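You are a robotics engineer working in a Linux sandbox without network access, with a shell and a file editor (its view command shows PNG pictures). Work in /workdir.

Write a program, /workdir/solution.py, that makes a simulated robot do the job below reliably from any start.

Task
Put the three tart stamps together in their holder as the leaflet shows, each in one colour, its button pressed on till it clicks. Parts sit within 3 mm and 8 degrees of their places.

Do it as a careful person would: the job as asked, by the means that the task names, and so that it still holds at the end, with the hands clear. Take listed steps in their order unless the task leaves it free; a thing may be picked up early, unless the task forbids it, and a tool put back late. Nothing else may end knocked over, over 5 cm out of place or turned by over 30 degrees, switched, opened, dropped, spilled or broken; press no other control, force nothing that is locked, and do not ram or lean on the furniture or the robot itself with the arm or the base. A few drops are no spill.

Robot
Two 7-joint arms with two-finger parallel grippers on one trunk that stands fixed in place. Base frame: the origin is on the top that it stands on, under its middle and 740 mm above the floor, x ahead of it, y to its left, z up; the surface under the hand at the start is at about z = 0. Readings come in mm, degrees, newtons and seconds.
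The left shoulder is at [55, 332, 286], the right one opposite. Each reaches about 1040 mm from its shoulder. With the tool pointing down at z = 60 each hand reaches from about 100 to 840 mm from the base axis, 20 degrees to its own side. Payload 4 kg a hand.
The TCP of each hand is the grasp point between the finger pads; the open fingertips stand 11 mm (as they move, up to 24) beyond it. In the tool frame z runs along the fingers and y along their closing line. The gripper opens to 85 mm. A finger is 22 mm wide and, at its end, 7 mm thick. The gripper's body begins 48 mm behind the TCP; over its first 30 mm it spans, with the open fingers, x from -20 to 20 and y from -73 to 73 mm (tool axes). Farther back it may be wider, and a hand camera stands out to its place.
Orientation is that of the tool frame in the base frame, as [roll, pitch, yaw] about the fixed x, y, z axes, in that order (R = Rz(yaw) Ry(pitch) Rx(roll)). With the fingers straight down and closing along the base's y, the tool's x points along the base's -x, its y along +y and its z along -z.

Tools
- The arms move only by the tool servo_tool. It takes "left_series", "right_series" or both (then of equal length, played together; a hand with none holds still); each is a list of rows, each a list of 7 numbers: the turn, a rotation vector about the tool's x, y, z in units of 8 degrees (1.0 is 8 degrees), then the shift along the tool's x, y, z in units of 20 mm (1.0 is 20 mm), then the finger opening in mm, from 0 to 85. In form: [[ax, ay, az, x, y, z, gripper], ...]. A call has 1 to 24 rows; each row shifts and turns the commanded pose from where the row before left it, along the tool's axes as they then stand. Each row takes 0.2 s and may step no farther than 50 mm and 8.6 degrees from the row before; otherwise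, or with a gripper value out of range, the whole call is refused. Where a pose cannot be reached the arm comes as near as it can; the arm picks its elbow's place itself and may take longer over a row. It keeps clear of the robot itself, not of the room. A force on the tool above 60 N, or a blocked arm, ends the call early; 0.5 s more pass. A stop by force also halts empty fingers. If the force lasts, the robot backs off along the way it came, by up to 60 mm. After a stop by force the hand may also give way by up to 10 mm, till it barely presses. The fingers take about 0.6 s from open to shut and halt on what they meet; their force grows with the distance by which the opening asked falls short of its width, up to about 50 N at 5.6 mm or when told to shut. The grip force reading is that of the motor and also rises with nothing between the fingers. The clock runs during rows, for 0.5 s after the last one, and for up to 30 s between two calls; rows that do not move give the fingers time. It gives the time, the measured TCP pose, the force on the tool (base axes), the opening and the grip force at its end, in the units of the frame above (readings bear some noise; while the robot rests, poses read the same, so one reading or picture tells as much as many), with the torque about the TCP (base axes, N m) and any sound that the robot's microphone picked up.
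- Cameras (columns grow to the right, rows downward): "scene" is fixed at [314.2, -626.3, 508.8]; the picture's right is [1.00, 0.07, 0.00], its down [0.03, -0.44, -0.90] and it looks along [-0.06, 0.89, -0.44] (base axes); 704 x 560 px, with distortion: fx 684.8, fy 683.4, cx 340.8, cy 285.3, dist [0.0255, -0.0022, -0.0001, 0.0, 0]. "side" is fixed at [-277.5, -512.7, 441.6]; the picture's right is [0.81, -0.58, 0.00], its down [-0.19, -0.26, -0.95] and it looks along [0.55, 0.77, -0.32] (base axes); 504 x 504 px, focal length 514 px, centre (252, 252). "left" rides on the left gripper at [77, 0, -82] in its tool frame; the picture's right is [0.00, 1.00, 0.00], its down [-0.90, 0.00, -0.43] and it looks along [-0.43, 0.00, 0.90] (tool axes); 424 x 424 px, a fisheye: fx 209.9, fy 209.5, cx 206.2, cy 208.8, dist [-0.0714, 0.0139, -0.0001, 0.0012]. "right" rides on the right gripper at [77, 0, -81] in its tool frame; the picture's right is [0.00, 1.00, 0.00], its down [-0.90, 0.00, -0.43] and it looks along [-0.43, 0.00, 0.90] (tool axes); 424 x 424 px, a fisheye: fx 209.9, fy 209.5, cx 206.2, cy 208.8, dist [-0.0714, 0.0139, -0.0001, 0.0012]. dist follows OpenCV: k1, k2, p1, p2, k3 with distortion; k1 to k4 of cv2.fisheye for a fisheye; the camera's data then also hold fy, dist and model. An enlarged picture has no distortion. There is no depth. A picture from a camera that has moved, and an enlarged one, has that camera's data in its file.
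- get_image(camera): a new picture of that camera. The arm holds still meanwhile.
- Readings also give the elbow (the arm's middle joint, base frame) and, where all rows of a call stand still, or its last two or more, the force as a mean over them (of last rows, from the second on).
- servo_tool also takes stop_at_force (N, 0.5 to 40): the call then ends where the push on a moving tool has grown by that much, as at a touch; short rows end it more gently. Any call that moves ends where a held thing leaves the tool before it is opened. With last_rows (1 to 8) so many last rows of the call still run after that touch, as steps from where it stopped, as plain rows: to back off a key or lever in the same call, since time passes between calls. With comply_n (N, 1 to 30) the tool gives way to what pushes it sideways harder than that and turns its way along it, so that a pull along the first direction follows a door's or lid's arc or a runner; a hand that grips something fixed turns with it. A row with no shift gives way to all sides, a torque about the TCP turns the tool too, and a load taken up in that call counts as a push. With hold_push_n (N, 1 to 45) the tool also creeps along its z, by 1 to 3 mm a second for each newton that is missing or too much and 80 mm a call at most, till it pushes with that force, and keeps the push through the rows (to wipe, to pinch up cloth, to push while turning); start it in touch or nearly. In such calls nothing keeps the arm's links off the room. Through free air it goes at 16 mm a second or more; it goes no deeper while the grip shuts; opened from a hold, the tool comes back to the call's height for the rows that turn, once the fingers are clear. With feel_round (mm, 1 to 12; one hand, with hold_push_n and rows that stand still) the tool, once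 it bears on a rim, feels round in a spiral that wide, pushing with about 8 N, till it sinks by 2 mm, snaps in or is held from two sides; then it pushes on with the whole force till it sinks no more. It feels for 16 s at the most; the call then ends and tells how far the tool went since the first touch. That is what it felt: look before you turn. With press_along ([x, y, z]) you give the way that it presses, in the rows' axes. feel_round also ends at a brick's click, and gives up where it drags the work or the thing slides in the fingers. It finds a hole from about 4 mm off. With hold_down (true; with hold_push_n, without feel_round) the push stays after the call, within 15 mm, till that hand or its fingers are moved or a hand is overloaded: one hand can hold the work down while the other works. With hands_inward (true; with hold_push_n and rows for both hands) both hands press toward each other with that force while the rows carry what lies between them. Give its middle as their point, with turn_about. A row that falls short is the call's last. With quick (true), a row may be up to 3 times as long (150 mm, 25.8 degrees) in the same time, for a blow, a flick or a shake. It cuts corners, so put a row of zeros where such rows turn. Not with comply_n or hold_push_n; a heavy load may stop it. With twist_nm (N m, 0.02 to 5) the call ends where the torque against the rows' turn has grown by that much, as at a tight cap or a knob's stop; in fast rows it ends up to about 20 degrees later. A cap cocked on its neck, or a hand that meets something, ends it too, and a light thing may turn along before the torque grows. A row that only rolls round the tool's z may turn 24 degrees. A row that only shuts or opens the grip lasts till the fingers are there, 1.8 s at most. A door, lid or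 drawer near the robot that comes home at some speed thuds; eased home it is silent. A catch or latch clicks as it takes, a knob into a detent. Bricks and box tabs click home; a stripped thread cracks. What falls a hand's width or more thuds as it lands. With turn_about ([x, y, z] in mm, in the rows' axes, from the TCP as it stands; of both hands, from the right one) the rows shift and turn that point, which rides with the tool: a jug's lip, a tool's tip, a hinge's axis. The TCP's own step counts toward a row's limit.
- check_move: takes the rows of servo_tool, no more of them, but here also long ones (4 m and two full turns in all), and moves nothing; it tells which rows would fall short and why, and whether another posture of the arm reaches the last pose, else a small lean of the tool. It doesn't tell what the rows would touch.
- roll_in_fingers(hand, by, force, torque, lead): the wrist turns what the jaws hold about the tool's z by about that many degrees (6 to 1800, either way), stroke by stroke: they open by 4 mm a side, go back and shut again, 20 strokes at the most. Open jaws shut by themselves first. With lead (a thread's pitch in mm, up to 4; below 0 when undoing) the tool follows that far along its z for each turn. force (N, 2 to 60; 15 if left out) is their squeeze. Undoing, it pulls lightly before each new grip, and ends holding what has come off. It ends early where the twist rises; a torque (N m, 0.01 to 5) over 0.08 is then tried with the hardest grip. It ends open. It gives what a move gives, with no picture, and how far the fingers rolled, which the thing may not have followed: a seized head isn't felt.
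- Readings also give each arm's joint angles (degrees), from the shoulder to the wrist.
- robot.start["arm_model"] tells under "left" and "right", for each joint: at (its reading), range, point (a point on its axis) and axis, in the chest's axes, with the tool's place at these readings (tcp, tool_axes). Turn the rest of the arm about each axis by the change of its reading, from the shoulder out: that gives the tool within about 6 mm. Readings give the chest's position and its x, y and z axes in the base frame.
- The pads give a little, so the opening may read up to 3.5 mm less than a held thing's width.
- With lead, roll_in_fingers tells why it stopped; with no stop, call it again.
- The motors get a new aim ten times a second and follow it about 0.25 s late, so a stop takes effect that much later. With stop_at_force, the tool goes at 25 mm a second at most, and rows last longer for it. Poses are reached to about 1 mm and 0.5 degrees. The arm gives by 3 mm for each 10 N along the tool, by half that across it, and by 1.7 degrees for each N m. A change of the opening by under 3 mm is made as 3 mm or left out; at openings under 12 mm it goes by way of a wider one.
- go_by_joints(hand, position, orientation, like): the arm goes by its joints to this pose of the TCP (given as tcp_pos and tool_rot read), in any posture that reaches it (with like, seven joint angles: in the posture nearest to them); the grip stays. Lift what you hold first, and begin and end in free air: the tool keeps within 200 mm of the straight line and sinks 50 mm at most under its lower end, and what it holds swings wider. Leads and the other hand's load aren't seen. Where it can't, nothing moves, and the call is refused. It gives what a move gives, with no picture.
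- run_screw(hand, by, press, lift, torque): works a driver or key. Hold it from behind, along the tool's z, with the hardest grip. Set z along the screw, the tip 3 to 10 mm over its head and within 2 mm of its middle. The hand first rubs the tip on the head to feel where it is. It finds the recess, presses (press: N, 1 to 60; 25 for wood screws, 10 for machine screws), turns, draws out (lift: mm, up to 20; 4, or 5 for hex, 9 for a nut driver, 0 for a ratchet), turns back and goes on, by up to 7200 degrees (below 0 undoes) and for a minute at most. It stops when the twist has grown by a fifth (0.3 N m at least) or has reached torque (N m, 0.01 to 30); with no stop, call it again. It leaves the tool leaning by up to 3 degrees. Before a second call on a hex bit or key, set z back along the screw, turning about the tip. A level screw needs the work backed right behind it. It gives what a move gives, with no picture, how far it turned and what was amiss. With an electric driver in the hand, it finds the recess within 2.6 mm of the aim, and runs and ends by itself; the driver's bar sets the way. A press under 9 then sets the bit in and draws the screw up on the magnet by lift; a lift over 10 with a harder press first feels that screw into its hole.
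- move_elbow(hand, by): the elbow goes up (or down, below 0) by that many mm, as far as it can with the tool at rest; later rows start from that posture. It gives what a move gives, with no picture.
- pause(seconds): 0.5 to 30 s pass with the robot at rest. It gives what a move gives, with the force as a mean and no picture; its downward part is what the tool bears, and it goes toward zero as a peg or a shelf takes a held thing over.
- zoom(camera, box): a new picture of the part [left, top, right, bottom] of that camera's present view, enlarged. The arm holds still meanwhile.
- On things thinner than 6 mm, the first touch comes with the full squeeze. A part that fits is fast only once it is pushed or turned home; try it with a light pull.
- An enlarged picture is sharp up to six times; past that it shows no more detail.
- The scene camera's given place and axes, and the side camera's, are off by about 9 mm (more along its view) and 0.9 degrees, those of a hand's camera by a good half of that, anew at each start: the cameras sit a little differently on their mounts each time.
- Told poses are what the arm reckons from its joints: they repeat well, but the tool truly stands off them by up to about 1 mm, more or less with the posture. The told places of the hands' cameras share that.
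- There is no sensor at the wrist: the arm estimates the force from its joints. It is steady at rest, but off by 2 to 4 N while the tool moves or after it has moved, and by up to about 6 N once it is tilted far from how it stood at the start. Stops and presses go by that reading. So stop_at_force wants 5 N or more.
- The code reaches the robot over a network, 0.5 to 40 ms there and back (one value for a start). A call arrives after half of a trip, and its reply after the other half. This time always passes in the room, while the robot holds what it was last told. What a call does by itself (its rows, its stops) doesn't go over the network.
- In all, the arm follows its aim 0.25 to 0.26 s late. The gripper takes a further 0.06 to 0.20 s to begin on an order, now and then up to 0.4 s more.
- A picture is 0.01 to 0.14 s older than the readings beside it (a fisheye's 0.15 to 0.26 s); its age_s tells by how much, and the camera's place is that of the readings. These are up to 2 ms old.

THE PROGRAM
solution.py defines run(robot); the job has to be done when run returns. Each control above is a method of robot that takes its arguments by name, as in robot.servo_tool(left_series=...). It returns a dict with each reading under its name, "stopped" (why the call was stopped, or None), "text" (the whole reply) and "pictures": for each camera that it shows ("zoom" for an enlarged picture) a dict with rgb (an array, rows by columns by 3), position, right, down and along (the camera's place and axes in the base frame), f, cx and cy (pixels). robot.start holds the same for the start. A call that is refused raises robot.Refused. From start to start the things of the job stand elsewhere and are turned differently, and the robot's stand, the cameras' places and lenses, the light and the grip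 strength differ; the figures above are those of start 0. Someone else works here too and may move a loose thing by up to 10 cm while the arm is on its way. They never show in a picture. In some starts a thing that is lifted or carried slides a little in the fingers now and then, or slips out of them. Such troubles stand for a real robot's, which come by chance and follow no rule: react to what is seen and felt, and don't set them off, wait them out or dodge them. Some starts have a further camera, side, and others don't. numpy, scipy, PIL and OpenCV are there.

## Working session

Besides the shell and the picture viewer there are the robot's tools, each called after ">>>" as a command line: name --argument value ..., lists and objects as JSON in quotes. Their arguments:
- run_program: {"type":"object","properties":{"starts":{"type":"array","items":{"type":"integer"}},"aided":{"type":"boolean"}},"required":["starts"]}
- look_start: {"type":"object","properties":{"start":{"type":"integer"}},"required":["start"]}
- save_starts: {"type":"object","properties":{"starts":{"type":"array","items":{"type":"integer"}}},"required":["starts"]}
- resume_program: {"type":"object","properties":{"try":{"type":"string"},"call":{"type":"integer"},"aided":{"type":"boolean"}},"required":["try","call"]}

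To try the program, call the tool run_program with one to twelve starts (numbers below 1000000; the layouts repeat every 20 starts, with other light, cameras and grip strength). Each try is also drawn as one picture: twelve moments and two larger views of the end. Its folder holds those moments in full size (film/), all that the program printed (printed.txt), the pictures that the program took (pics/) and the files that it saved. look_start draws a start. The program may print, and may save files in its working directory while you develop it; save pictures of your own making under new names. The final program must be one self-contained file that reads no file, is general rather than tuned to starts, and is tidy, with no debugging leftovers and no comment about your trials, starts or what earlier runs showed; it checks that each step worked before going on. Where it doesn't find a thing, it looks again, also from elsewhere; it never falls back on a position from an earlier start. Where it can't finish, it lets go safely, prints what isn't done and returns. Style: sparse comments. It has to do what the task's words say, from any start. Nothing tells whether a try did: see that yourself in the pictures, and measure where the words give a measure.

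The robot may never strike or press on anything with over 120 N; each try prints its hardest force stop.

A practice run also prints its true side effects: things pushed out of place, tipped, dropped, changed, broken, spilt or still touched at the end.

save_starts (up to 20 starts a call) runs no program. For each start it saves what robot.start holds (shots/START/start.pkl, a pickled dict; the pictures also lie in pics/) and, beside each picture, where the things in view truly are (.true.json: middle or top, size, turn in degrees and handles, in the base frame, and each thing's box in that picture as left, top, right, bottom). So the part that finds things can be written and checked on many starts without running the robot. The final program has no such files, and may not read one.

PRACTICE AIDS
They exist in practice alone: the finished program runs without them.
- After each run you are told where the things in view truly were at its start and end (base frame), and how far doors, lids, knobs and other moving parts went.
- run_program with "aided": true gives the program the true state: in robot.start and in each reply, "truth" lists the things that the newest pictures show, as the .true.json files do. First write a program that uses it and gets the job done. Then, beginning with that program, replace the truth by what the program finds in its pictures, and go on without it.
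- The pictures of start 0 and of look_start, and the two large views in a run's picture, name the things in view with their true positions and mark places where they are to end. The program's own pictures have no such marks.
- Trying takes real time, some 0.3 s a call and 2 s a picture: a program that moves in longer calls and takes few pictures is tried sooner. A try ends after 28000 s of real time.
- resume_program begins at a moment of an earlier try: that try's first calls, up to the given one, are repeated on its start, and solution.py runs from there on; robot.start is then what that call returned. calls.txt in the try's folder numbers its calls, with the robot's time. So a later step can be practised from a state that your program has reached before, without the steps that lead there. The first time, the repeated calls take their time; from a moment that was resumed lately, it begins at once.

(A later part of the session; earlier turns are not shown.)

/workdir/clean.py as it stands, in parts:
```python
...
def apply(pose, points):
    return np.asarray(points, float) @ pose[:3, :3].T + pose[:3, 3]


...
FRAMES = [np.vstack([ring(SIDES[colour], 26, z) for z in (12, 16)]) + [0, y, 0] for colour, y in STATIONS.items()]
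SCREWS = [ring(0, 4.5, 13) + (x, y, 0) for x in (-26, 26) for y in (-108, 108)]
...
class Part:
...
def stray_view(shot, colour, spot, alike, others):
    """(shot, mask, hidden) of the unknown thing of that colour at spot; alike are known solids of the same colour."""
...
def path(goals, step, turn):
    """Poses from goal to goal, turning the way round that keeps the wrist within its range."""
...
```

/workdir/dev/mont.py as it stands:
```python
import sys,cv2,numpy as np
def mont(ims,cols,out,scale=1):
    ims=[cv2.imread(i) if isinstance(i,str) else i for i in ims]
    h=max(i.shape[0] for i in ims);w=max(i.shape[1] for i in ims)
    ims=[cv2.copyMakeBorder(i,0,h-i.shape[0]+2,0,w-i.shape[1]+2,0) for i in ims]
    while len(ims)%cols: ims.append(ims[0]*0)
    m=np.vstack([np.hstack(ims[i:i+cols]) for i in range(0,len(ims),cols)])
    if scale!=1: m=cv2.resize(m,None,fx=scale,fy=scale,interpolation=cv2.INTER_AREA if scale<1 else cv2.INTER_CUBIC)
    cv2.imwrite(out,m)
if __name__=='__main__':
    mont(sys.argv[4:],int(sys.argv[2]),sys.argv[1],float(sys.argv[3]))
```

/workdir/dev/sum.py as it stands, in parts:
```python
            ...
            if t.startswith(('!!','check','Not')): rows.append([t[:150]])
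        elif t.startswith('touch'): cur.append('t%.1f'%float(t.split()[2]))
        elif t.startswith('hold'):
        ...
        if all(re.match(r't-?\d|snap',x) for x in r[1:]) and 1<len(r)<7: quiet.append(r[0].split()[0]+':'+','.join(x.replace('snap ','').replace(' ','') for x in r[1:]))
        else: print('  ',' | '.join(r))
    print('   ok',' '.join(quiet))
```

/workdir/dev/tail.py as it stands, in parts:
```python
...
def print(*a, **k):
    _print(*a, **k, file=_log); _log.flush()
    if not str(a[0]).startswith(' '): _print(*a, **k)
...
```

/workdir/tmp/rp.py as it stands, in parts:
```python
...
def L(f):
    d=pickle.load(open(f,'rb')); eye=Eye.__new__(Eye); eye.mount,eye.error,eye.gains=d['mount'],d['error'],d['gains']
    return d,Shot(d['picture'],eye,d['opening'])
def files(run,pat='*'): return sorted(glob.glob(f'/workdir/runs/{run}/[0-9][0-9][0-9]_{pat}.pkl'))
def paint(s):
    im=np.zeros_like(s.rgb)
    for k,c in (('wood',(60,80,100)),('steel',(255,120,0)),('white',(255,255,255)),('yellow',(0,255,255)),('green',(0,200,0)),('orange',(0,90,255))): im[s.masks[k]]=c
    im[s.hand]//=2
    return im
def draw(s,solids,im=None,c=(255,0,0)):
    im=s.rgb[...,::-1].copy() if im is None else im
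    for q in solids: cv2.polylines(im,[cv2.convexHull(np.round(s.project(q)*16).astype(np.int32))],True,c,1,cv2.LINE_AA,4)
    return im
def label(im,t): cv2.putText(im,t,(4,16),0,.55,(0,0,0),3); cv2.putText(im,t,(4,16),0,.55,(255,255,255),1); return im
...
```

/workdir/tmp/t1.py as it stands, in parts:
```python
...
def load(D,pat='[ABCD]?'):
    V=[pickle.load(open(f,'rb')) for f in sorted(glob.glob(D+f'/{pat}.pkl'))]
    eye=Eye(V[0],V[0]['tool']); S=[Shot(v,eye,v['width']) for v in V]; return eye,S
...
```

```bash
cd /workdir && python3 dev/sum.py '019*'
```

```text
# 019_start45
   !! parts found 11
   ypl c35 s13 seat h60>20 l30>30 z 55 | ## DROP yellow plunger topple [403. 370. 156.] | truth yellow plunger [478, 454, 11] -47 104 call 58 | examine [479.1 455.3 10.5] 104 50 0.98 3
   ypl c76 s21 RIGHT h50>-20 l40>28 z 33 | truth yellow plunger [167, 116, 11] -116 104 call 92 | examine [167.9 116.1 10.5] 104 -18 0.96 4
   ypl c112 s28 RIGHT h-18>120 l-30>65 z 30 | truth yellow plunger [224, 315, 34] 58 0 call 131 | check: right hand would fall short: row 1, 2, 3 (row 1: the arm would meet the robot's body; short by 45.0 mm and 29.0 degrees; another posture of the arm reaches the las | check: right hand would fall short: row 3, 4 (row 3: joint 7 at its end (1 is at the shoulder); short by 60.0 mm and 36.0 degrees; another posture of the arm reaches the  | check: right hand would fall short: row 1, 2, 3, 4 (row 1: the arm would meet the robot's body; short by 58.0 mm and 28.0 degrees; another posture of the arm reaches the  | check: right hand would fall short: row 3, 4, 5 (row 3: joint 7 at its end (1 is at the shoulder); short by 0.0 mm and 24.0 degrees; another posture of the arm reaches th | check: right hand would fall short: row 1, 2 (row 1: joint 6, 7 at its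 end (1 is at the shoulder); short by 60.0 mm and 32.0 degrees; another posture of the arm reaches t | check: right hand would fall short: row 2, 3 (row 2: joint 7 at its end (1 is at the shoulder); short by 22.0 mm and 10.0 degrees; another posture of the arm reaches the  | check: right hand would fall short: row 1, 2, 3 (row 1: joint 6, 7 at its end (1 is at the shoulder); short by 59.0 mm and 25.0 degrees; another posture of the arm reache | check: right hand would fall short: row 3, 4 (row 3: joint 6, 7 at its end (1 is at the shoulder); short by 1.0 mm and 40.0 degrees; another posture of the arm reaches th | check: right hand would fall short: row 2, 3 (row 2: the arm would meet the robot's body; short by 8.0 mm and 7.0 degrees; another posture of the arm reaches the last pos | check: right hand would fall short: row 3, 4 (row 3: the arm would meet the robot's body; short by 10.0 mm and 6.0 degrees; another posture of the arm reaches the last po | check: right hand would fall short: row 3, 4 (row 3: joint 6, 7 at its end (1 is at the shoulder); short by 6.0 mm and 18.0 degrees; another posture of the arm reaches th | check: right hand would fall short: row 4, 5 (row 4: joint 6, 7 at its end (1 is at the shoulder); short by 0.0 mm and 16.0 degrees; another posture of the arm reaches th | check: right hand would fall short: row 2, 3 (row 2: joint 7 at its end (1 is at the shoulder); short by 6.0 mm and 35.0 degrees; another posture of the arm reaches the l | check: right hand would fall short: row 3, 4 (row 3: joint 7 at its end (1 is at the shoulder); short by 9.0 mm and 8.0 degrees; another posture of the arm reaches the la | check: right hand would fall short: row 3, 4 (row 3: joint 6, 7 at its end (1 is at the shoulder); short by 48.0 mm and 49.0 degrees; another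 posture of the arm reaches t | check: right hand would fall short: row 4, 5 (row 4: joint 6, 7 at its end (1 is at the shoulder); short by 2.0 mm and 37.0 degrees; another posture of the arm reaches th | check: right hand would fall short: row 2, 3 (row 2: joint 7 at its end (1 is at the shoulder); short by 1.0 mm and 3.0 degrees; another posture of the arm reaches the la | check: right hand would fall short: row 4 (row 4: joint 7 at its end (1 is at the shoulder); short by 46.0 mm and 34.0 degrees; another posture of the arm reaches the las | check: right hand would fall short: row 4 (row 4: joint 6, 7 at its end (1 is at the shoulder); short by 182.0 mm and 0.0 degrees; another posture of the arm reaches the  | check: right hand would fall short: row 5 (row 5: joint 6, 7 at its end (1 is at the shoulder); short by 182.0 mm and 0.0 degrees; another posture of the arm reaches the  | examine [223.8 314.7 35.2] 0 -131 0.97 4
   ypl c170 s35 seat h45>44 l10>10 z 58 | check: right hand would fall short: row 1 (row 1: the arm would meet the robot's body; short by 85.0 mm and 0.0 degrees; another posture of the arm reaches the last pose) | check: right hand would fall short: row 2 (row 2: the arm would meet the robot's body; short by 88.0 mm and 0.0 degrees; another posture of the arm reaches the last pose) | check: right hand would fall short: row 2 (row 2: the arm would meet the robot's body; short by 88.0 mm and 0.0 degrees; another posture of the arm reaches the last pose) | check: right hand would fall short: row 3 (row 3: the arm would meet the robot's body; short by 88.0 mm and 0.0 degrees; another posture of the arm reaches the last pose) | Trouble: there is no free way for the hand | check: right hand would fall short: row 1, 2, 3 (row 1: the arm would meet the robot's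 body; short by 85.0 mm and 0.0 degrees; another posture of the arm reaches the last
   ypl c183 s36 seat h60>59 l10>10 z 58 | t0.5 | check: right hand would fall short: row 1, 2, 3 (row 1: the arm would meet the robot's body; short by 89.0 mm and 28.0 degrees; another posture of the arm reaches the las | check: right hand would fall short: row 1, 2, 3 (row 1: the arm would meet the robot's body; short by 101.0 mm and 28.0 degrees; another posture of the arm reaches the la | check: right hand would fall short: row 1, 2, 3 (row 1: the arm would meet the robot's body; short by 67.0 mm and 16.0 degrees; another posture of the arm reaches the las | check: right hand would fall short: row 1, 2, 3 (row 1: the arm would meet the robot's body; short by 79.0 mm and 15.0 degrees; another posture of the arm reaches the las | check: right hand would fall short: row 1, 2, 3 (row 1: the arm would meet the robot's body; short by 41.0 mm and 5.0 degrees; another posture of the arm reaches the last | check: right hand would fall short: row 1, 2, 3 (row 1: the arm would meet the robot's body; short by 43.0 mm and 4.0 degrees; another posture of the arm reaches the last
   gpl c221 s43 seat h60>95 l0>0 z 57 | ## DROP green plunger topple [187. 237. 71.] | truth green plunger [221, 276, 34] 176 0 call 244 | check: right hand would fall short: row 1 (row 1: the arm would meet the robot's body; short by 117.0 mm and 35.0 degrees; another posture of the arm reaches the last pos | check: right hand would fall short: row 2 (row 2: the arm would meet the robot's body; short by 120.0 mm and 23.0 degrees; another posture of the arm reaches the last pos | check: right hand would fall short: row 1, 2 (row 1: the arm would meet the robot's body; short by 66.0 mm and 20.0 degrees; another posture of the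 arm reaches the last p | check: right hand would fall short: row 2, 3 (row 2: the arm would meet the robot's body; short by 0.0 mm and 9.0 degrees; another posture of the arm reaches the last pos | check: right hand would fall short: row 1 (row 1: the arm would meet the robot's body; short by 86.0 mm and 16.0 degrees; another posture of the arm reaches the last pose | check: right hand would fall short: row 2 (row 2: the arm would meet the robot's body; short by 66.0 mm and 9.0 degrees; another posture of the arm reaches the last pose) | check: right hand would fall short: row 2 (row 2: the arm would meet the robot's body; short by 128.0 mm and 0.0 degrees; another posture of the arm reaches the last pose | check: right hand would fall short: row 3 (row 3: the arm would meet the robot's body; short by 128.0 mm and 0.0 degrees; another posture of the arm reaches the last pose | check: right hand would fall short: row 1 (row 1: the arm would meet the robot's body; short by 108.0 mm and 12.0 degrees; another posture of the arm reaches the last pos | check: right hand would fall short: row 2 (row 2: the arm would meet the robot's body; short by 64.0 mm and 5.0 degrees; another posture of the arm reaches the last pose) | check: right hand would fall short: row 2 (row 2: the arm would meet the robot's body; short by 130.0 mm and 0.0 degrees; another posture of the arm reaches the last pose | check: right hand would fall short: row 3 (row 3: the arm would meet the robot's body; short by 130.0 mm and 0.0 degrees; another posture of the arm reaches the last pose | check: right hand would fall short: row 1, 2 (row 1: the arm would meet the robot's body; short by 76.0 mm and 34.0 degrees; another posture of the arm reaches the last p | check: right hand would fall short: row 2, 3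 (row 2: joint 7 at its end (1 is at the shoulder); short by 14.0 mm and 8.0 degrees; another posture of the arm reaches the l | check: right hand would fall short: row 1, 2, 3 (row 1: the arm would meet the robot's body; short by 69.0 mm and 30.0 degrees; another posture of the arm reaches the las | check: right hand would fall short: row 3, 4 (row 3: joint 6, 7 at its end (1 is at the shoulder); short by 1.0 mm and 40.0 degrees; another posture of the arm reaches th | check: right hand would fall short: row 1, 2, 3 (row 1: the arm would meet the robot's body; short by 48.0 mm and 26.0 degrees; another posture of the arm reaches the las | check: right hand would fall short: row 3, 4 (row 3: joint 7 at its end (1 is at the shoulder); short by 45.0 mm and 34.0 degrees; another posture of the arm reaches the  | check: right hand would fall short: row 1, 2, 3, 4 (row 1: the arm would meet the robot's body; short by 45.0 mm and 23.0 degrees; another posture of the arm reaches the  | check: right hand would fall short: row 3, 4, 5 (row 3: joint 7 at its end (1 is at the shoulder); short by 0.0 mm and 24.0 degrees; another posture of the arm reaches th | check: right hand would fall short: row 1, 2 (row 1: the arm would meet the robot's body; short by 70.0 mm and 25.0 degrees; another posture of the arm reaches the last p | check: right hand would fall short: row 2, 3 (row 2: joint 7 at its end (1 is at the shoulder); short by 4.0 mm and 2.0 degrees; another posture of the arm reaches the la | check: right hand would fall short: row 1, 2, 3 (row 1: the arm would meet the robot's body; short by 53.0 mm and 18.0 degrees; another posture of the arm reaches the las | check: right hand would fall short: row 3, 4 (row 3: joint 6, 7 at its end (1 is at the shoulder); short by 3.0 mm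 and 22.0 degrees; another posture of the arm reaches th | examine [220.8 276.6 34.4] 0 -169 0.95 4
   opl c322 s59 seat h60>6 l20>20 z 56 | check: right hand would fall short: row 1 (row 1: joint 4 at its end (1 is at the shoulder); short by 17.0 mm and 12.0 degrees; no clear posture reaches the last pose fro | ## DROP orange plunger topple [414. 352. 92.] | truth orange plunger [400, 430, 11] 106 104 call 345 | examine [400. 430. 10.4] 104 39 0.97 4 | check: right hand would fall short: row 1, 2, 3 (row 1: the arm would meet the robot's body; short by 19.0 mm and 11.0 degrees; another posture of the arm reaches the las | check: right hand would fall short: row 1, 2, 3 (row 1: the arm would meet the robot's body; short by 49.0 mm and 22.0 degrees; another posture of the arm reaches the las | check: right hand would fall short: row 1, 2, 3 (row 1: the arm would meet the robot's body; short by 6.0 mm and 4.0 degrees; another posture of the arm reaches the last  | check: right hand would fall short: row 1, 2, 3 (row 1: the arm would meet the robot's body; short by 61.0 mm and 21.0 degrees; another posture of the arm reaches the las
   opl c367 s68 RIGHT None | check: right hand would fall short: row 1 (row 1: the arm would meet the robot's body; short by 5.0 mm and 3.0 degrees; another posture of the arm reaches the last pose)
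   opl c371 s68 ROUGH h75>120 l30>30 z 26 | truth orange plunger [180, 150, 11] 163 104 call 388 | check: right hand would fall short: row 2 (row 2: the arm would meet the robot's body; short by 40.0 mm and 25.0 degrees; another posture of the arm reaches the last pose | check: right hand would fall short: row 3 (row 3: the arm would meet the robot's body; short by 47.0 mm and 23.0 degrees; another posture of the arm reaches the last pose | check: right hand would fall short: row 2, 3 (row 2: the arm would meet the robot's body; short by 12.0 mm and 10.0 degrees; another posture of the arm reaches the last p | check: right hand would fall short: row 3, 4 (row 3: the arm would meet the robot's body; short by 0.0 mm and 8.0 degrees; another posture of the arm reaches the last pos | check: right hand would fall short: row 2 (row 2: the arm would meet the robot's body; short by 3.0 mm and 2.0 degrees; another posture of the arm reaches the last pose) | check: right hand would fall short: row 1 (row 1: the arm would meet the robot's body; short by 159.0 mm and 40.0 degrees; another posture of the arm reaches the last pos | check: right hand would fall short: row 2 (row 2: joint 6, 7 at its end (1 is at the shoulder); short by 14.0 mm and 5.0 degrees; another posture of the arm reaches the l | check: right hand would fall short: row 1, 2 (row 1: the arm would meet the robot's body; short by 205.0 mm and 40.0 degrees; another posture of the arm reaches the last  | check: right hand would fall short: row 2, 3 (row 2: joint 6, 7 at its end (1 is at the shoulder); short by 1.0 mm and 6.0 degrees; another posture of the arm reaches the | check: right hand would fall short: row 1, 2 (row 1: the arm would meet the robot's body; short by 78.0 mm and 26.0 degrees; another posture of the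 arm reaches the last p | check: right hand would fall short: row 3 (row 3: the arm would meet the robot's body; short by 55.0 mm and 0.0 degrees; another posture of the arm reaches the last pose) | check: right hand would fall short: row 4 (row 4: the arm would meet the robot's body; short by 55.0 mm and 0.0 degrees; another posture of the arm reaches the last pose) | check: right hand would fall short: row 2 (row 2: joint 6, 7 at its end (1 is at the shoulder); short by 6.0 mm and 27.0 degrees; another posture of the arm reaches the l | check: right hand would fall short: row 3 (row 3: joint 6, 7 at its end (1 is at the shoulder); short by 32.0 mm and 25.0 degrees; another posture of the arm reaches the  | check: right hand would fall short: row 2, 3 (row 2: joint 6, 7 at its end (1 is at the shoulder); short by 43.0 mm and 30.0 degrees; another posture of the arm reaches t | check: right hand would fall short: row 3, 4 (row 3: joint 6, 7 at its end (1 is at the shoulder); short by 1.0 mm and 31.0 degrees; another posture of the arm reaches th | check: right hand would fall short: row 2 (row 2: joint 6, 7 at its end (1 is at the shoulder); short by 11.0 mm and 47.0 degrees; another posture of the arm reaches the  | check: right hand would fall short: row 3 (row 3: joint 6, 7 at its end (1 is at the shoulder); short by 46.0 mm and 45.0 degrees; another posture of the arm reaches the  | check: right hand would fall short: row 2, 3 (row 2: joint 6, 7 at its end (1 is at the shoulder); short by 58.0 mm and 50.0 degrees; another posture of the arm reaches t | check: right hand would fall short: row 3, 4 (row 3: joint 6, 7 at its end (1 is at the shoulder); short by 2.0 mm and 51.0 degrees; another posture of the arm reaches th | check: right hand would fall short: row 3 (row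 3: the arm would meet the robot's body; short by 42.0 mm and 31.0 degrees; another posture of the arm reaches the last pose | check: right hand would fall short: row 3 (row 3: the arm would meet the robot's body; short by 45.0 mm and 0.0 degrees; another posture of the arm reaches the last pose) | check: right hand would fall short: row 4 (row 4: the arm would meet the robot's body; short by 42.0 mm and 0.0 degrees; another posture of the arm reaches the last pose) | check: right hand would fall short: row 1, 2 (row 1: joint 6, 7 at its end (1 is at the shoulder); short by 1.0 mm and 6.0 degrees; another posture of the arm reaches the | check: right hand would fall short: row 2, 3 (row 2: joint 6, 7 at its end (1 is at the shoulder); short by 4.0 mm and 5.0 degrees; another posture of the arm reaches the | check: right hand would fall short: row 1, 2, 3 (row 1: joint 6, 7 at its end (1 is at the shoulder); short by 9.0 mm and 9.0 degrees; another posture of the arm reaches  | check: right hand would fall short: row 2, 3, 4 (row 2: joint 6, 7 at its end (1 is at the shoulder); short by 2.0 mm and 10.0 degrees; another posture of the arm reaches | check: right hand would fall short: row 2 (row 2: the arm would meet the robot's body; short by 8.0 mm and 39.0 degrees; another posture of the arm reaches the last pose) | check: right hand would fall short: row 3 (row 3: the arm would meet the robot's body; short by 35.0 mm and 32.0 degrees; another posture of the arm reaches the last pose | check: right hand would fall short: row 2, 3 (row 2: joint 6, 7 at its end (1 is at the shoulder); short by 16.0 mm and 17.0 degrees; another posture of the arm reaches t | check: right hand would fall short: row 3, 4 (row 3: joint 6, 7 at its end (1 is at the shoulder); short by 1.0 mm and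 18.0 degrees; another posture of the arm reaches th | check: right hand would fall short: row 2, 3 (row 2: the arm would meet the robot's body; short by 2.0 mm and 12.0 degrees; another posture of the arm reaches the last po | check: right hand would fall short: row 4 (row 4: the arm would meet the robot's body; short by 42.0 mm and 45.0 degrees; another posture of the arm reaches the last pose | check: right hand would fall short: row 3, 4 (row 3: joint 6, 7 at its end (1 is at the shoulder); short by 30.0 mm and 36.0 degrees; another posture of the arm reaches t | check: right hand would fall short: row 4, 5 (row 4: joint 6, 7 at its end (1 is at the shoulder); short by 1.0 mm and 37.0 degrees; another posture of the arm reaches th | examine [180.3 149.8 9.8] 104 96 0.94 4 | check: right hand would fall short: row 5 (row 5: the arm would meet the other arm; short by 38.0 mm and 0.0 degrees; no clear posture reaches the last pose from here; it | check: right hand would fall short: row 3, 5 (row 3: joint 5, 6 at its end (1 is at the shoulder); short by 73.0 mm and 0.0 degrees; no clear posture reaches the last pos
< truncated lines 13-55 >
...43.0 degrees; another posture of the arm reache | check: right hand would fall short: row 4, 5, 6, 7 (row 4: joint 6, 7 at its end (1 is at the shoulder); short by 17.0 mm and 24.0 degrees; another posture of the arm rea
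   obu c2508 s406 RIGHT None
   obu c2511 s406 ROUGH h45>80 l0>0 z 27 | check: right hand would fall short: row 1 (row 1: joint 6, 7 at its end (1 is at the shoulder); short by 7.0 mm and 35.0 degrees; another posture of the arm reaches the l | check: right hand would fall short: row 2 (row 2: joint 6, 7 at its end (1 is at the shoulder); short by 111.0 mm and 36.0 degrees; another posture of the arm reaches the | check: right hand would fall short: row 1, 2 (row 1: joint 6, 7 at its end (1 is at the shoulder); short by 114.0 mm and 37.0 degrees; another posture of the arm reaches  | check: right hand would fall short: row 2, 3 (row 2: joint 6, 7 at its end (1 is at the shoulder); short by 2.0 mm and 44.0 degrees; another posture of the arm reaches th | check: right hand would fall short: row 1, 2 (row 1: joint 6, 7 at its end (1 is at the shoulder); short by 3.0 mm and 16.0 degrees; another posture of the arm reaches th | check: right hand would fall short: row 2, 3 (row 2: joint 6, 7 at its end (1 is at the shoulder); short by 42.0 mm and 18.0 degrees; another posture of the arm reaches t | check: right hand would fall short: row 1, 2, 3 (row 1: joint 6, 7 at its end (1 is at the shoulder); short by 37.0 mm and 16.0 degrees; another posture of the arm reache | check: right hand would fall short: row 2, 3, 4 (row 2: joint 6, 7 at its end (1 is at the shoulder); short by 2.0 mm and 24.0 degrees; another posture of the arm reaches | check: right hand would fall short: row 1, 2 (row 1: joint 6, 7 at its end (1 is at the shoulder); short by 4.0 mm and 26.0 degrees; another posture of the arm reaches th | check: right hand would fall short: row 2, 3 (row 2: joint 6, 7 at its end (1 is at the shoulder); short by 53.0 mm and 28.0 degrees; another posture of the arm reaches t |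 check: right hand would fall short: row 1, 2, 3 (row 1: joint 6, 7 at its end (1 is at the shoulder); short by 49.0 mm and 27.0 degrees; another posture of the arm reache | check: right hand would fall short: row 2, 3, 4 (row 2: joint 6, 7 at its end (1 is at the shoulder); short by 2.0 mm and 34.0 degrees; another posture of the arm reaches | check: right hand would fall short: row 1 (row 1: joint 6, 7 at its end (1 is at the shoulder); short by 3.0 mm and 16.0 degrees; another posture of the arm reaches the l | check: right hand would fall short: row 2 (row 2: joint 6, 7 at its end (1 is at the shoulder); short by 66.0 mm and 15.0 degrees; another posture of the arm reaches the  | check: right hand would fall short: row 1, 2 (row 1: joint 6, 7 at its end (1 is at the shoulder); short by 83.0 mm and 18.0 degrees; another posture of the arm reaches t | check: right hand would fall short: row 2, 3 (row 2: joint 6, 7 at its end (1 is at the shoulder); short by 2.0 mm and 24.0 degrees; another posture of the arm reaches th | check: right hand would fall short: row 2 (row 2: joint 6, 7 at its end (1 is at the shoulder); short by 4.0 mm and 14.0 degrees; another posture of the arm reaches the l | check: right hand would fall short: row 3 (row 3: joint 6, 7 at its end (1 is at the shoulder); short by 23.0 mm and 13.0 degrees; another posture of the arm reaches the  | check: right hand would fall short: row 2, 3 (row 2: joint 6, 7 at its end (1 is at the shoulder); short by 18.0 mm and 11.0 degrees; another posture of the arm reaches t | check: right hand would fall short: row 3, 4 (row 3: joint 6, 7 at its end (1 is at the shoulder); short by 2.0 mm and 12.0 degrees; another posture of the arm reaches th | check: right hand would fall short: row 3 (row 3: joint 6, 7 at its end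 (1 is at the shoulder); short by 7.0 mm and 34.0 degrees; another posture of the arm reaches the l | check: right hand would fall short: row 4 (row 4: joint 6, 7 at its end (1 is at the shoulder); short by 49.0 mm and 32.0 degrees; another posture of the arm reaches the  | check: right hand would fall short: row 3, 4 (row 3: joint 6, 7 at its end (1 is at the shoulder); short by 41.0 mm and 30.0 degrees; another posture of the arm reaches t | check: right hand would fall short: row 4, 5 (row 4: joint 6, 7 at its end (1 is at the shoulder); short by 2.0 mm and 31.0 degrees; another posture of the arm reaches th | examine [380. -40.6 9.5] 177 13 0.97 4
   obu c2573 s413 RIGHT h75>100 l-38>53 z 29 | truth orange button [380, -41, 10] -154 180 call 2586 | !! low elbow [481.0, -324.9, 269.9] [2.0, 92.9, -71.3, 141.1, -24.5, -48.8, 112.0] | !! low elbow [481.1, -324.8, 272.1] [2.0, 92.8, -71.3, 141.0, -24.7, -48.8, 112.0] | !! low elbow [480.0, -326.1, 254.1] [1.8, 95.2, -69.0, 140.3, -21.9, -48.8, 112.6] | !! low elbow [480.0, -326.1, 254.1] [1.8, 95.2, -69.0, 140.3, -21.9, -48.8, 112.6] | truth orange button [180, 110, 12] 154 59 call 2592 | check: right hand would fall short: row 2, 3 (row 2: joint 6, 7 at its end (1 is at the shoulder); short by 13.0 mm and 9.0 degrees; another posture of the arm reaches th | check: right hand would fall short: row 1, 2, 3 (row 1: joint 6, 7 at its end (1 is at the shoulder); short by 10.0 mm and 7.0 degrees; another posture of the arm reaches | check: right hand would fall short: row 2, 3, 4 (row 2: joint 6, 7 at its end (1 is at the shoulder); short by 2.0 mm and 24.0 degrees; another posture of the arm reaches | check: right hand would fall short: row 4 (row 4: joint 6, 7 at its end (1 is at the shoulder); short by 12.0 mm and 13.0 degrees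; another posture of the arm reaches the  | check: right hand would fall short: row 3, 4 (row 3: joint 6, 7 at its end (1 is at the shoulder); short by 29.0 mm and 36.0 degrees; another posture of the arm reaches t | check: right hand would fall short: row 4, 5 (row 4: joint 6, 7 at its end (1 is at the shoulder); short by 1.0 mm and 45.0 degrees; another posture of the arm reaches th | examine [180.5 110.5 11. ] 62 91 0.97 4
   obu c2617 s420 RIGHT h91>20 l0>62 z 29 | truth orange button [440, -1, 10] 65 0 call 2636 | check: right hand would fall short: row 3 (row 3: joint 6, 7 at its end (1 is at the shoulder); short by 21.0 mm and 14.0 degrees; another posture of the arm reaches the  | check: right hand would fall short: row 4 (row 4: joint 6, 7 at its end (1 is at the shoulder); short by 21.0 mm and 12.0 degrees; another posture of the arm reaches the  | check: right hand would fall short: row 3, 4 (row 3: joint 6, 7 at its end (1 is at the shoulder); short by 6.0 mm and 3.0 degrees; another posture of the arm reaches the | check: right hand would fall short: row 4, 5 (row 4: joint 6, 7 at its end (1 is at the shoulder); short by 1.0 mm and 3.0 degrees; another posture of the arm reaches the | check: right hand would fall short: row 3 (row 3: joint 6, 7 at its end (1 is at the shoulder); short by 38.0 mm and 30.0 degrees; another posture of the arm reaches the  | check: right hand would fall short: row 4 (row 4: joint 6, 7 at its end (1 is at the shoulder); short by 38.0 mm and 26.0 degrees; another posture of the arm reaches the  | check: right hand would fall short: row 3, 4 (row 3: joint 6, 7 at its end (1 is at the shoulder); short by 32.0 mm and 19.0 degrees; another posture of the arm reaches t | check: right hand would fall short: row 4, 5 (row 4: joint 6, 7 at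 its end (1 is at the shoulder); short by 2.0 mm and 18.0 degrees; another posture of the arm reaches th | check: right hand would fall short: row 3 (row 3: joint 6, 7 at its end (1 is at the shoulder); short by 52.0 mm and 48.0 degrees; another posture of the arm reaches the  | check: right hand would fall short: row 4 (row 4: joint 6, 7 at its end (1 is at the shoulder); short by 54.0 mm and 43.0 degrees; another posture of the arm reaches the  | check: right hand would fall short: row 3, 4 (row 3: joint 6, 7 at its end (1 is at the shoulder); short by 56.0 mm and 38.0 degrees; another posture of the arm reaches t | check: right hand would fall short: row 4, 5 (row 4: joint 6, 7 at its end (1 is at the shoulder); short by 1.0 mm and 36.0 degrees; another posture of the arm reaches th | check: right hand would fall short: row 3, 4 (row 3: joint 6, 7 at its end (1 is at the shoulder); short by 23.0 mm and 25.0 degrees; another posture of the arm reaches t | check: right hand would fall short: row 4, 5 (row 4: joint 6, 7 at its end (1 is at the shoulder); short by 22.0 mm and 19.0 degrees; another posture of the arm reaches t | check: right hand would fall short: row 3, 4, 5 (row 3: joint 6, 7 at its end (1 is at the shoulder); short by 21.0 mm and 16.0 degrees; another posture of the arm reache | check: right hand would fall short: row 4, 5, 6 (row 4: joint 6, 7 at its end (1 is at the shoulder); short by 1.0 mm and 13.0 degrees; another posture of the arm reaches | check: right hand would fall short: row 3, 4 (row 3: joint 6, 7 at its end (1 is at the shoulder); short by 33.0 mm and 40.0 degrees; another posture of the arm reaches t | check: right hand would fall short: row 4, 5 (row 4: joint 6, 7 at its end (1 is at the shoulder); short by 33.0 mm and 32.0 degrees; another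 posture of the arm reaches t | check: right hand would fall short: row 3, 4, 5 (row 3: joint 6, 7 at its end (1 is at the shoulder); short by 35.0 mm and 31.0 degrees; another posture of the arm reache | check: right hand would fall short: row 4, 5, 6 (row 4: joint 6, 7 at its end (1 is at the shoulder); short by 1.0 mm and 27.0 degrees; another posture of the arm reaches | check: right hand would fall short: row 1 (row 1: joint 6, 7 at its end (1 is at the shoulder); short by 8.0 mm and 28.0 degrees; another posture of the arm reaches the l | check: right hand would fall short: row 2 (row 2: joint 6, 7 at its end (1 is at the shoulder); short by 99.0 mm and 19.0 degrees; another posture of the arm reaches the  | check: right hand would fall short: row 1, 2 (row 1: joint 6, 7 at its end (1 is at the shoulder); short by 78.0 mm and 15.0 degrees; another posture of the arm reaches t | check: right hand would fall short: row 2, 3 (row 2: joint 6, 7 at its end (1 is at the shoulder); short by 1.0 mm and 12.0 degrees; another posture of the arm reaches th | check: right hand would fall short: row 1 (row 1: joint 6, 7 at its end (1 is at the shoulder); short by 12.0 mm and 48.0 degrees; another posture of the arm reaches the  | check: right hand would fall short: row 2 (row 2: joint 6, 7 at its end (1 is at the shoulder); short by 131.0 mm and 37.0 degrees; another posture of the arm reaches the | check: right hand would fall short: row 1, 2 (row 1: joint 6, 7 at its end (1 is at the shoulder); short by 137.0 mm and 40.0 degrees; another posture of the arm reaches  | check: right hand would fall short: row 2, 3 (row 2: joint 6, 7 at its end (1 is at the shoulder); short by 2.0 mm and 32.0 degrees; another posture of the arm reaches th | check: right hand would fall short: row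 1 (row 1: joint 6, 7 at its end (1 is at the shoulder); short by 4.0 mm and 8.0 degrees; another posture of the arm reaches the la | check: right hand would fall short: row 2 (row 2: joint 6, 7 at its end (1 is at the shoulder); short by 39.0 mm and 4.0 degrees; another posture of the arm reaches the l | check: right hand would fall short: row 2 (row 2: joint 6, 7 at its end (1 is at the shoulder); short by 75.0 mm and 0.0 degrees; another posture of the arm reaches the l | check: right hand would fall short: row 3 (row 3: joint 6, 7 at its end (1 is at the shoulder); short by 75.0 mm and 0.0 degrees; another posture of the arm reaches the l | examine [440.6 -0.6 9.6] 3 102 0.97 4 | Not done: button of the orange stamp
   ok gpl:t-0.1 ysh:t1.9 osh:t0.1 ssp:t0.1 ssp:t0.4 ybu:t1.3,34.5N gbu:t6.4,t7.9,t1.3,23.2N
```

```bash
cd /workdir && python3 - <<'E'
p='/workdir/dev/sum.py'; s=open(p).read()
s=s.replace("        elif t.startswith('touch'):","""        elif t.startswith(('check:','!! low elbow')):
            k='X' if t[0]=='c' else 'E'
            if re.fullmatch(r'[XE]\\d+',cur[-1]) and cur[-1][0]==k: cur[-1]=k+str(int(cur[-1][1:])+1)
            else: cur.append(k+'1')
        elif t.startswith('touch'):""",1)
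s=s.replace("else: print('  ',' | '.join(r))","else: print('  ',' | '.join(r)[:520])")
open(p,'w').write(s)
E
python3 dev/sum.py '019*' | sed -n '11,60p' | cut -c1-430
```

```text
   opl c371 s68 ROUGH h75>120 l30>30 z 26 | truth orange plunger [180, 150, 11] 163 104 call 388 | X35 | examine [180.3 149.8 9.8] 104 96 0.94 4 | X2
   opl c444 s75 RIGHT h96>20 l-10>-10 z 29 | truth orange plunger [165, -60, 11] 89 104 call 460 | X4 | examine [165. -60.2 9.9] 104 21 0.94 4
   opl c483 s82 RIGHT h21>80 l-38>66 z 29 | truth orange plunger [211, 320, 34] -129 0 call 502 | examine [210.6 320.4 34.3] 0 158 0.94 4
   opl c522 s89 seat h120>99 l10>10 z 57 | t-0.1 | examine [ 527. -107.7 17.9] 0 177 0.96 3 | X3
   ysh c722 s116 seat None
   ysh c759 s116 RIGHT h15>-20 l10>10 z 30 | truth yellow shell [279, -65, 17] -123 0 call 775 | examine [279.5 -64.8 16.5] 1 98 0.97 4
   ysh c794 s123 seat h60>60 l0>0 z 29 | ## DROP yellow shell topple [272. -77. 68.] | truth yellow shell [219, -191, 22] -22 90 call 817 | examine [ 219.5 -190.3 21.2] 90 68 0.97 4
   ysh c843 s134 RIGHT h68>100 l-38>52 z 31 | Trouble: the yellow shell could not be reached by the fingers | X1 | examine [ 219.6 -190.3 21.4] 90 68 0.98 4
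   ysh c873 s141 RIGHT h68>100 l-38>52 z 31 | E4 | truth yellow shell [153, 199, 17] -46 0 call 893 | E1 | X14 | examine [153.7 199.5 16.9] 1 76 0.97 4 | X1
   gsh c960 s155 seat h61>90 l0>0 z 29 | ## DROP green shell topple [247. 99. 127.] | truth green shell [137, 296, 17] -66 0 call 983 | X1 | E2 | examine [136.7 296.4 17.1] 2 -116 0.98 4 | X2
   gsh c1019 s170 seat h113>90 l40>39 z 27 | !! call 1027 988.8 ["right hand out of reach, approached as far as the arm can: row 1 (row 1: the arm would meet the robot's body; short by 3.0 mm and 0.0 degrees)"] | Trouble: a pose was out of reach | X5
   gsh c1036 s172 seat None | X4
   gsh c1043 s172 RIGHT h114>100 l50>50 z 26 | X4 | Trouble: there is no free way for the green shell | X4 | truth green shell [136, 309, 17] -95 0 call 1064 | examine [135.3 309.8 15.8] 2 -57 0.97 4 | X7
   gsh c1089 s179 seat None | X7
   gsh c1096 s179 RIGHT None | X16
   gsh c1115 s179 ROUGH h150>120 l40>40 z 25 | Trouble: the green shell was not gripped (the opening reads 43.2 mm) | X10 | examine [137.1 308. 16.5] 1 -84 0.98 4 | X4
   gsh c1162 s186 seat h150>90 l40>39 z 27 | sight [0.63 0.01] 0.2 0.0 | t0.1
   osh c1198 s193 seat h91>90 l0>0 z 29 | ## DROP orange shell topple [348. 35. 87.] | truth orange shell [357, 11, 17] -61 180 call 1220 | X2 | examine [357.1 11.4 16.3] 180 -6 0.95 4 | X1
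   osh c1246 s202 RIGHT h-1>100 l-20>58 z 28 | truth orange shell [194, 132, 22] 11 90 call 1266 | examine [194.3 132.3 20.6] 90 101 0.97 4 | X2
   osh c1288 s209 RIGHT h101>120 l-20>61 z 31 | E4 | truth orange shell [180, 59, 17] 29 0 call 1305 | examine [180.2 59. 16.1] 1 80 0.99 4
   ssp c1360 s223 seat h30>50 l10>10 z 29 | !! call 1379 1396.6 ['stopped in row 3 (right hand): the held thing left the tool; the commanded pose is now the measured one'] | truth spring [360, 194, 7] 139 90 call 1379 | Trouble: the part slipped from the fingers | X4 | examine [360. 195.3 7.6] 79 -136 0.7 4
   ssp c1404 s232 seat h75>54 l10>10 z 29 | !! call 1424 1450.4 ['stopped in row 9 (right hand): the held thing left the tool; the commanded pose is now the measured one'] | truth spring [347, 97, 7] 155 90 call 1424 | Trouble: the part slipped from the fingers | X32 | examine [346.8 97.8 7.4] 77 70 0.75 4
   ssp c1476 s241 seat h0>19 l30>30 z 30 | hold [-2.36 -0.65 3.82] 3.87 0.57 0.65 | ** in hand off by [ 2.9 1.3 -4.9] tilt 0 call 1496 tcp [292. 210. 119.] w 13.2 | t-3.6
   ssp c1506 s248 RIGHT None
   ssp c1509 s248 ROUGH h0>20 l10>10 z 29 | Trouble: the steel spring is not where it was | X32 | examine [346.5 99.1 8.3] 93 -115 0.77 4
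   ssp c1561 s254 RIGHT None
   ssp c1564 s254 ROUGH h0>20 l0>0 z 27 | take [340.47 84.98] -14.3 0.34 | truth spring [383, -39, 7] 177 90 call 1582 | X24 | examine [382.2 -38.9 5.9] 86 89 0.77 4
   ssp c1626 s261 RIGHT h44>-20 l10>21 z 29 | Trouble: the steel spring is not where it was | X12 | examine [360.2 194.2 7.2] 76 55 0.73 4
   ssp c1661 s267 RIGHT h55>60 l-10>57 z 29 | truth spring [418, 57, 11] 86 180 call 1677 | examine [418.4 56.6 10.8] 0 -65 0.95 4
   ssp c1696 s274 seat h90>111 l10>10 z 29 | ## DROP steel spring topple [418. 38. 72.] | truth spring [416, 76, 11] -71 0 call 1719 | examine [416.1 75.6 10.7] 0 172 0.96 4
   ssp c1775 s290 RIGHT h89>80 l-38>48 z 29 | examine [420.3 58.2 10.5] 0 74 0.92 4
   ssp c1810 s297 seat h15>7 l10>10 z 29 | ## DROP steel spring topple [417. 63. 72.] | truth spring [395, 56, 7] 108 90 call 1831 | examine [394.7 56.9 6.6] 102 -153 0.77 4
   ssp c1853 s306 RIGHT h27>20 l-10>59 z 29 | truth spring [437, -1, 11] 128 0 call 1868 | X32 | examine [437.6 -0.9 10.9] 1 24 0.96 4 | X1
   ybu c1957 s320 seat h60>59 l10>10 z 28 | X2 | ## DROP yellow button topple [428. 215. 72.] | truth yellow button [425, 219, 10] -94 0 call 1980 | X8 | examine [424.6 219.4 10.4] 1 160 0.96 4
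   gbu c2050 s336 seat h30>11 l30>30 z 29 | ## DROP green button topple [382. 255. 88.] | truth green button [504, 207, 12] 113 61 call 2073 | examine [504.1 208.2 11.9] 63 -82 0.97 4
   gbu c2093 s345 RIGHT None
   gbu c2096 s345 ROUGH h180>40 l-20>-20 z 29 | truth green button [297, -65, 14] -139 90 call 2116 | examine [297. -64.8 13.9] 91 132 0.93 4
   gbu c2135 s352 RIGHT h132>100 l-38>53 z 29 | truth green button [178, 120, 10] -89 0 call 2152 | examine [178.7 119.5 9.9] 1 175 0.96 4
   obu c2225 s367 seat h120>119 l10>10 z 28 | ## DROP orange button topple [398. 123. 73.] | truth orange button [351, 233, 10] 53 180 call 2246 | X1 | E1 | examine [351.9 233. 9.9] 176 113 0.87 4
   obu c2268 s376 RIGHT None
   obu c2271 s376 ROUGH h0>-20 l0>0 z 27 | E10 | truth orange button [370, -42, 10] 33 180 call 2289 | X24 | examine [370.5 -41.7 9.2] 179 -108 0.98 4 | X1
   obu c2335 s383 RIGHT h-30>-40 l50>-43 z 27 | E2 | truth orange button [183, 46, 14] 47 90 call 2353 | X4 | examine [183.4 46.2 13.2] 91 137 0.96 4
   obu c2377 s390 RIGHT h137>20 l-30>61 z 29 | E7 | truth orange button [438, -10, 10] -50 0 call 2396 | X28 | examine [438.3 -9.7 10. ] 0 -113 0.97 4
   obu c2443 s397 seat h90>89 l10>10 z 28 | E8 | !! call 2461 2637.5 ['stopped in row 10 (right hand): the held thing left the tool; the commanded pose is now the measured one'] | truth orange button [420, 13, 10] 175 179 call 2461 | Trouble: the part slipped from the fingers | X20 | examine [420.5 13.9 9.3] 177 153 0.97 4 | X9
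   obu c2508 s406 RIGHT None
   obu c2511 s406 ROUGH h45>80 l0>0 z 27 | X24 | examine [380. -40.6 9.5] 177 13 0.97 4
   obu c2573 s413 RIGHT h75>100 l-38>53 z 29 | truth orange button [380, -41, 10] -154 180 call 2586 | E4 | truth orange button [180, 110, 12] 154 59 call 2592 | X6 | examine [180.5 110.5 11. ] 62 91 0.97 4
   obu c2617 s420 RIGHT h91>20 l0>62 z 29 | truth orange button [440, -1, 10] 65 0 call 2636 | X32 | examine [440.6 -0.6 9.6] 3 102 0.97 4 | Not done: button of the orange stamp
   ok gpl:t-0.1 ysh:t1.9 osh:t0.1 ssp:t0.1 ssp:t0.4 ybu:t1.3,34.5N gbu:t6.4,t7.9,t1.3,23.2N
```

```bash
cd /workdir && python3 - <<'E'
import pickle,numpy as np
np.set_printoptions(precision=2,suppress=True,linewidth=170)
d=pickle.load(open('shots/0/start.pkl','rb'))
m=d['arm_model']['right']
for k,v in m.items(): print(k,np.array(v).tolist())
E
grep -h "low elbow" runs/019_start45/log.txt | awk 'NR%4==1' | cut -c1-110; grep -h "check:" runs/019_start45/log.txt | sed 's/.*(row [0-9]*: //; s/;.*//' | sort | uniq -c | sort -rn | head; sed -n 1,12p runs/019_start45/log.txt | cut -c1-100; cd tmp;  python3 rp.py 019_start45 0 8 4 .7
```

```text
at [48.78, 23.57, 0.07, 75.38, -0.15, 81.05, 131.31]
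range [[-175.0, 175.0], [-126.0, 126.0], [-175.0, 175.0], [2.0, 145.0], [-175.0, 175.0], [-117.0, 117.0], [-175.0, 175.0]]
point [[60.0, -330.0, -128.3], [64.0, -333.5, 0.0], [124.3, -274.5, 192.9], [174.9, -207.0, 385.7], [306.0, -48.1, 353.3], [374.9, 30.7, 336.8], [374.5, 31.0, 169.3]]
axis [[0.0, 0.0, 1.0], [-0.7522, 0.659, 0.0], [-0.2635, -0.3008, -0.9166], [-0.7514, 0.6599, -0.0005], [-0.6519, -0.7422, 0.1556], [-0.7511, 0.6602, 0.002], [0.0015, -0.0013, 1.0]]
slides [False, False, False, False, False, False, False]
tcp [374.3, 31.2, 27.3]
tool_axes [[-1.0, 0.0001, 0.0015], [0.0001, 1.0, 0.0013], [-0.0015, 0.0013, -1.0]]
      !! low elbow [464.9, -216.0, 308.2] [17.3, 87.9, -83.2, 131.9, -44.2, -56.7, 114.7]
      !! low elbow [463.0, -223.0, 341.9] [16.4, 83.1, -88.3, 130.8, -48.2, -52.8, 115.5]
      !! low elbow [469.2, -411.0, 346.2] [-10.1, 82.4, -55.2, 131.3, 41.7, -4.1, 65.0]
      !! low elbow [382.0, -70.9, 365.1] [40.3, 80.0, -81.4, 53.7, -103.0, -90.8, 85.2]
      !! low elbow [385.9, -71.0, 346.9] [39.9, 82.5, -80.0, 55.1, -101.8, -87.8, 84.4]
      !! low elbow [386.0, -70.9, 345.0] [40.0, 82.7, -81.4, 55.7, -100.8, -88.7, 83.5]
      !! low elbow [306.0, -1.0, 377.1] [54.6, 78.4, -73.5, 91.7, -106.5, -104.1, 172.5]
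      !! low elbow [307.0, -2.0, 378.9] [54.3, 78.1, -73.6, 93.5, -107.0, -103.7, 171.2]
      !! low elbow [470.9, -380.0, 363.9] [-5.2, 80.1, -89.9, 101.7, -98.5, -79.3, 171.8]
      !! low elbow [474.0, -371.1, 347.1] [-4.1, 82.5, -87.9, 101.1, -95.8, -77.8, 171.3]
      !! low elbow [481.1, -324.8, 272.1] [2.0, 92.8, -71.3, 141.0, -24.7, -48.8, 112.0]
    333 joint 6, 7 at its end (1 is at the shoulder)
    101 the arm would meet the robot's body
     32 joint 7 at its end (1 is at the shoulder)
     14 the arm would meet the other arm
      5 joint 4 at its end (1 is at the shoulder)
      1 joint 5, 6 at its end (1 is at the shoulder)
  holder [300.48 139.92] 0.09 eye [ 4.9   0.65 13.78] [0.37 0.14 0.19]
  stock [('steel spring', [467.0, 94.0], 0.84), ('green shell', [196.0, 34.0], 0.92), ('steel spring
  !! parts found 11
  == yellow plunger call 35 shot 13 at [414.52 394.66  34.5 ] seat heading 60 -> 20 lean 30 -> 30 z 
    sight [-0.33  0.32] -0.1 1.0
    confirm [412.92 393.7   34.5 ] -0.2 0.63
    take [413.39 393.9 ] 0.0 0.58
    settle [ 0.53 -0.03  0.29] call 50
    study [ 0.06  0.1  -0.48] 0.59
      ** in hand off by [-0.3 -0.3 -0.6] tilt 30 call 57 tcp [381. 344. 201.] w 8.0
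  ## DROP yellow plunger topple [403. 370. 156.]
      !! call 58 64.3 ['heard: thud']
```

View /workdir/tmp/a.png

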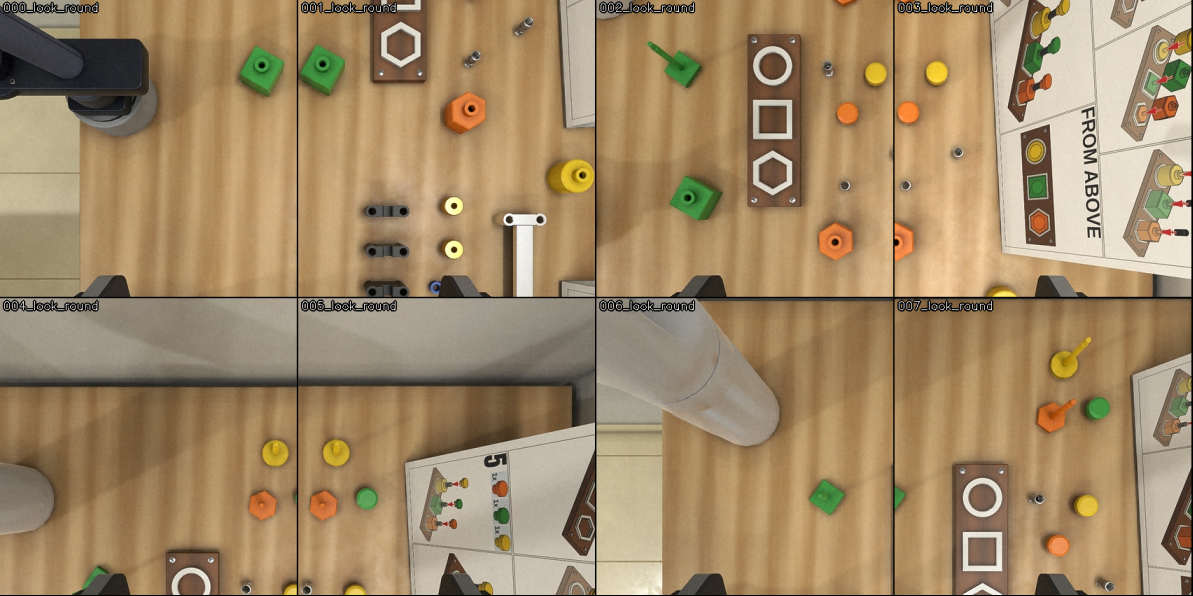

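```bash
cd /workdir/tmp && cat > t17.py <<'E'
from rp import *
F=files('019_start45'); ims=[]
for n in (227,228,229,230,231,237,238,248,254,255,261,267):
    d,s=L(F[n]); im=label(s.rgb[...,::-1].copy(),os.path.basename(F[n])[:-4])
    if 'spot' in d:
        v=stray_view(s,'steel',d['spot'],[apply(d['holder'],q) for q in FRAMES+SCREWS],[])
        cv2.drawContours(im,cv2.findContours(v[1].astype(np.uint8),0,1)[0],-1,(0,0,255),1)
        m=paint(s); im[:141,-141:]=cv2.resize(m[141:282,141:282],(141,141))
    else:
        im=draw(s,[q for p in d['loose'] for q in Part(*p).placed],im)
    ims.append(im)
mont(ims,4,'/workdir/tmp/a.png',.85)
E
python3 t17.py
```

```text
(no output)
```

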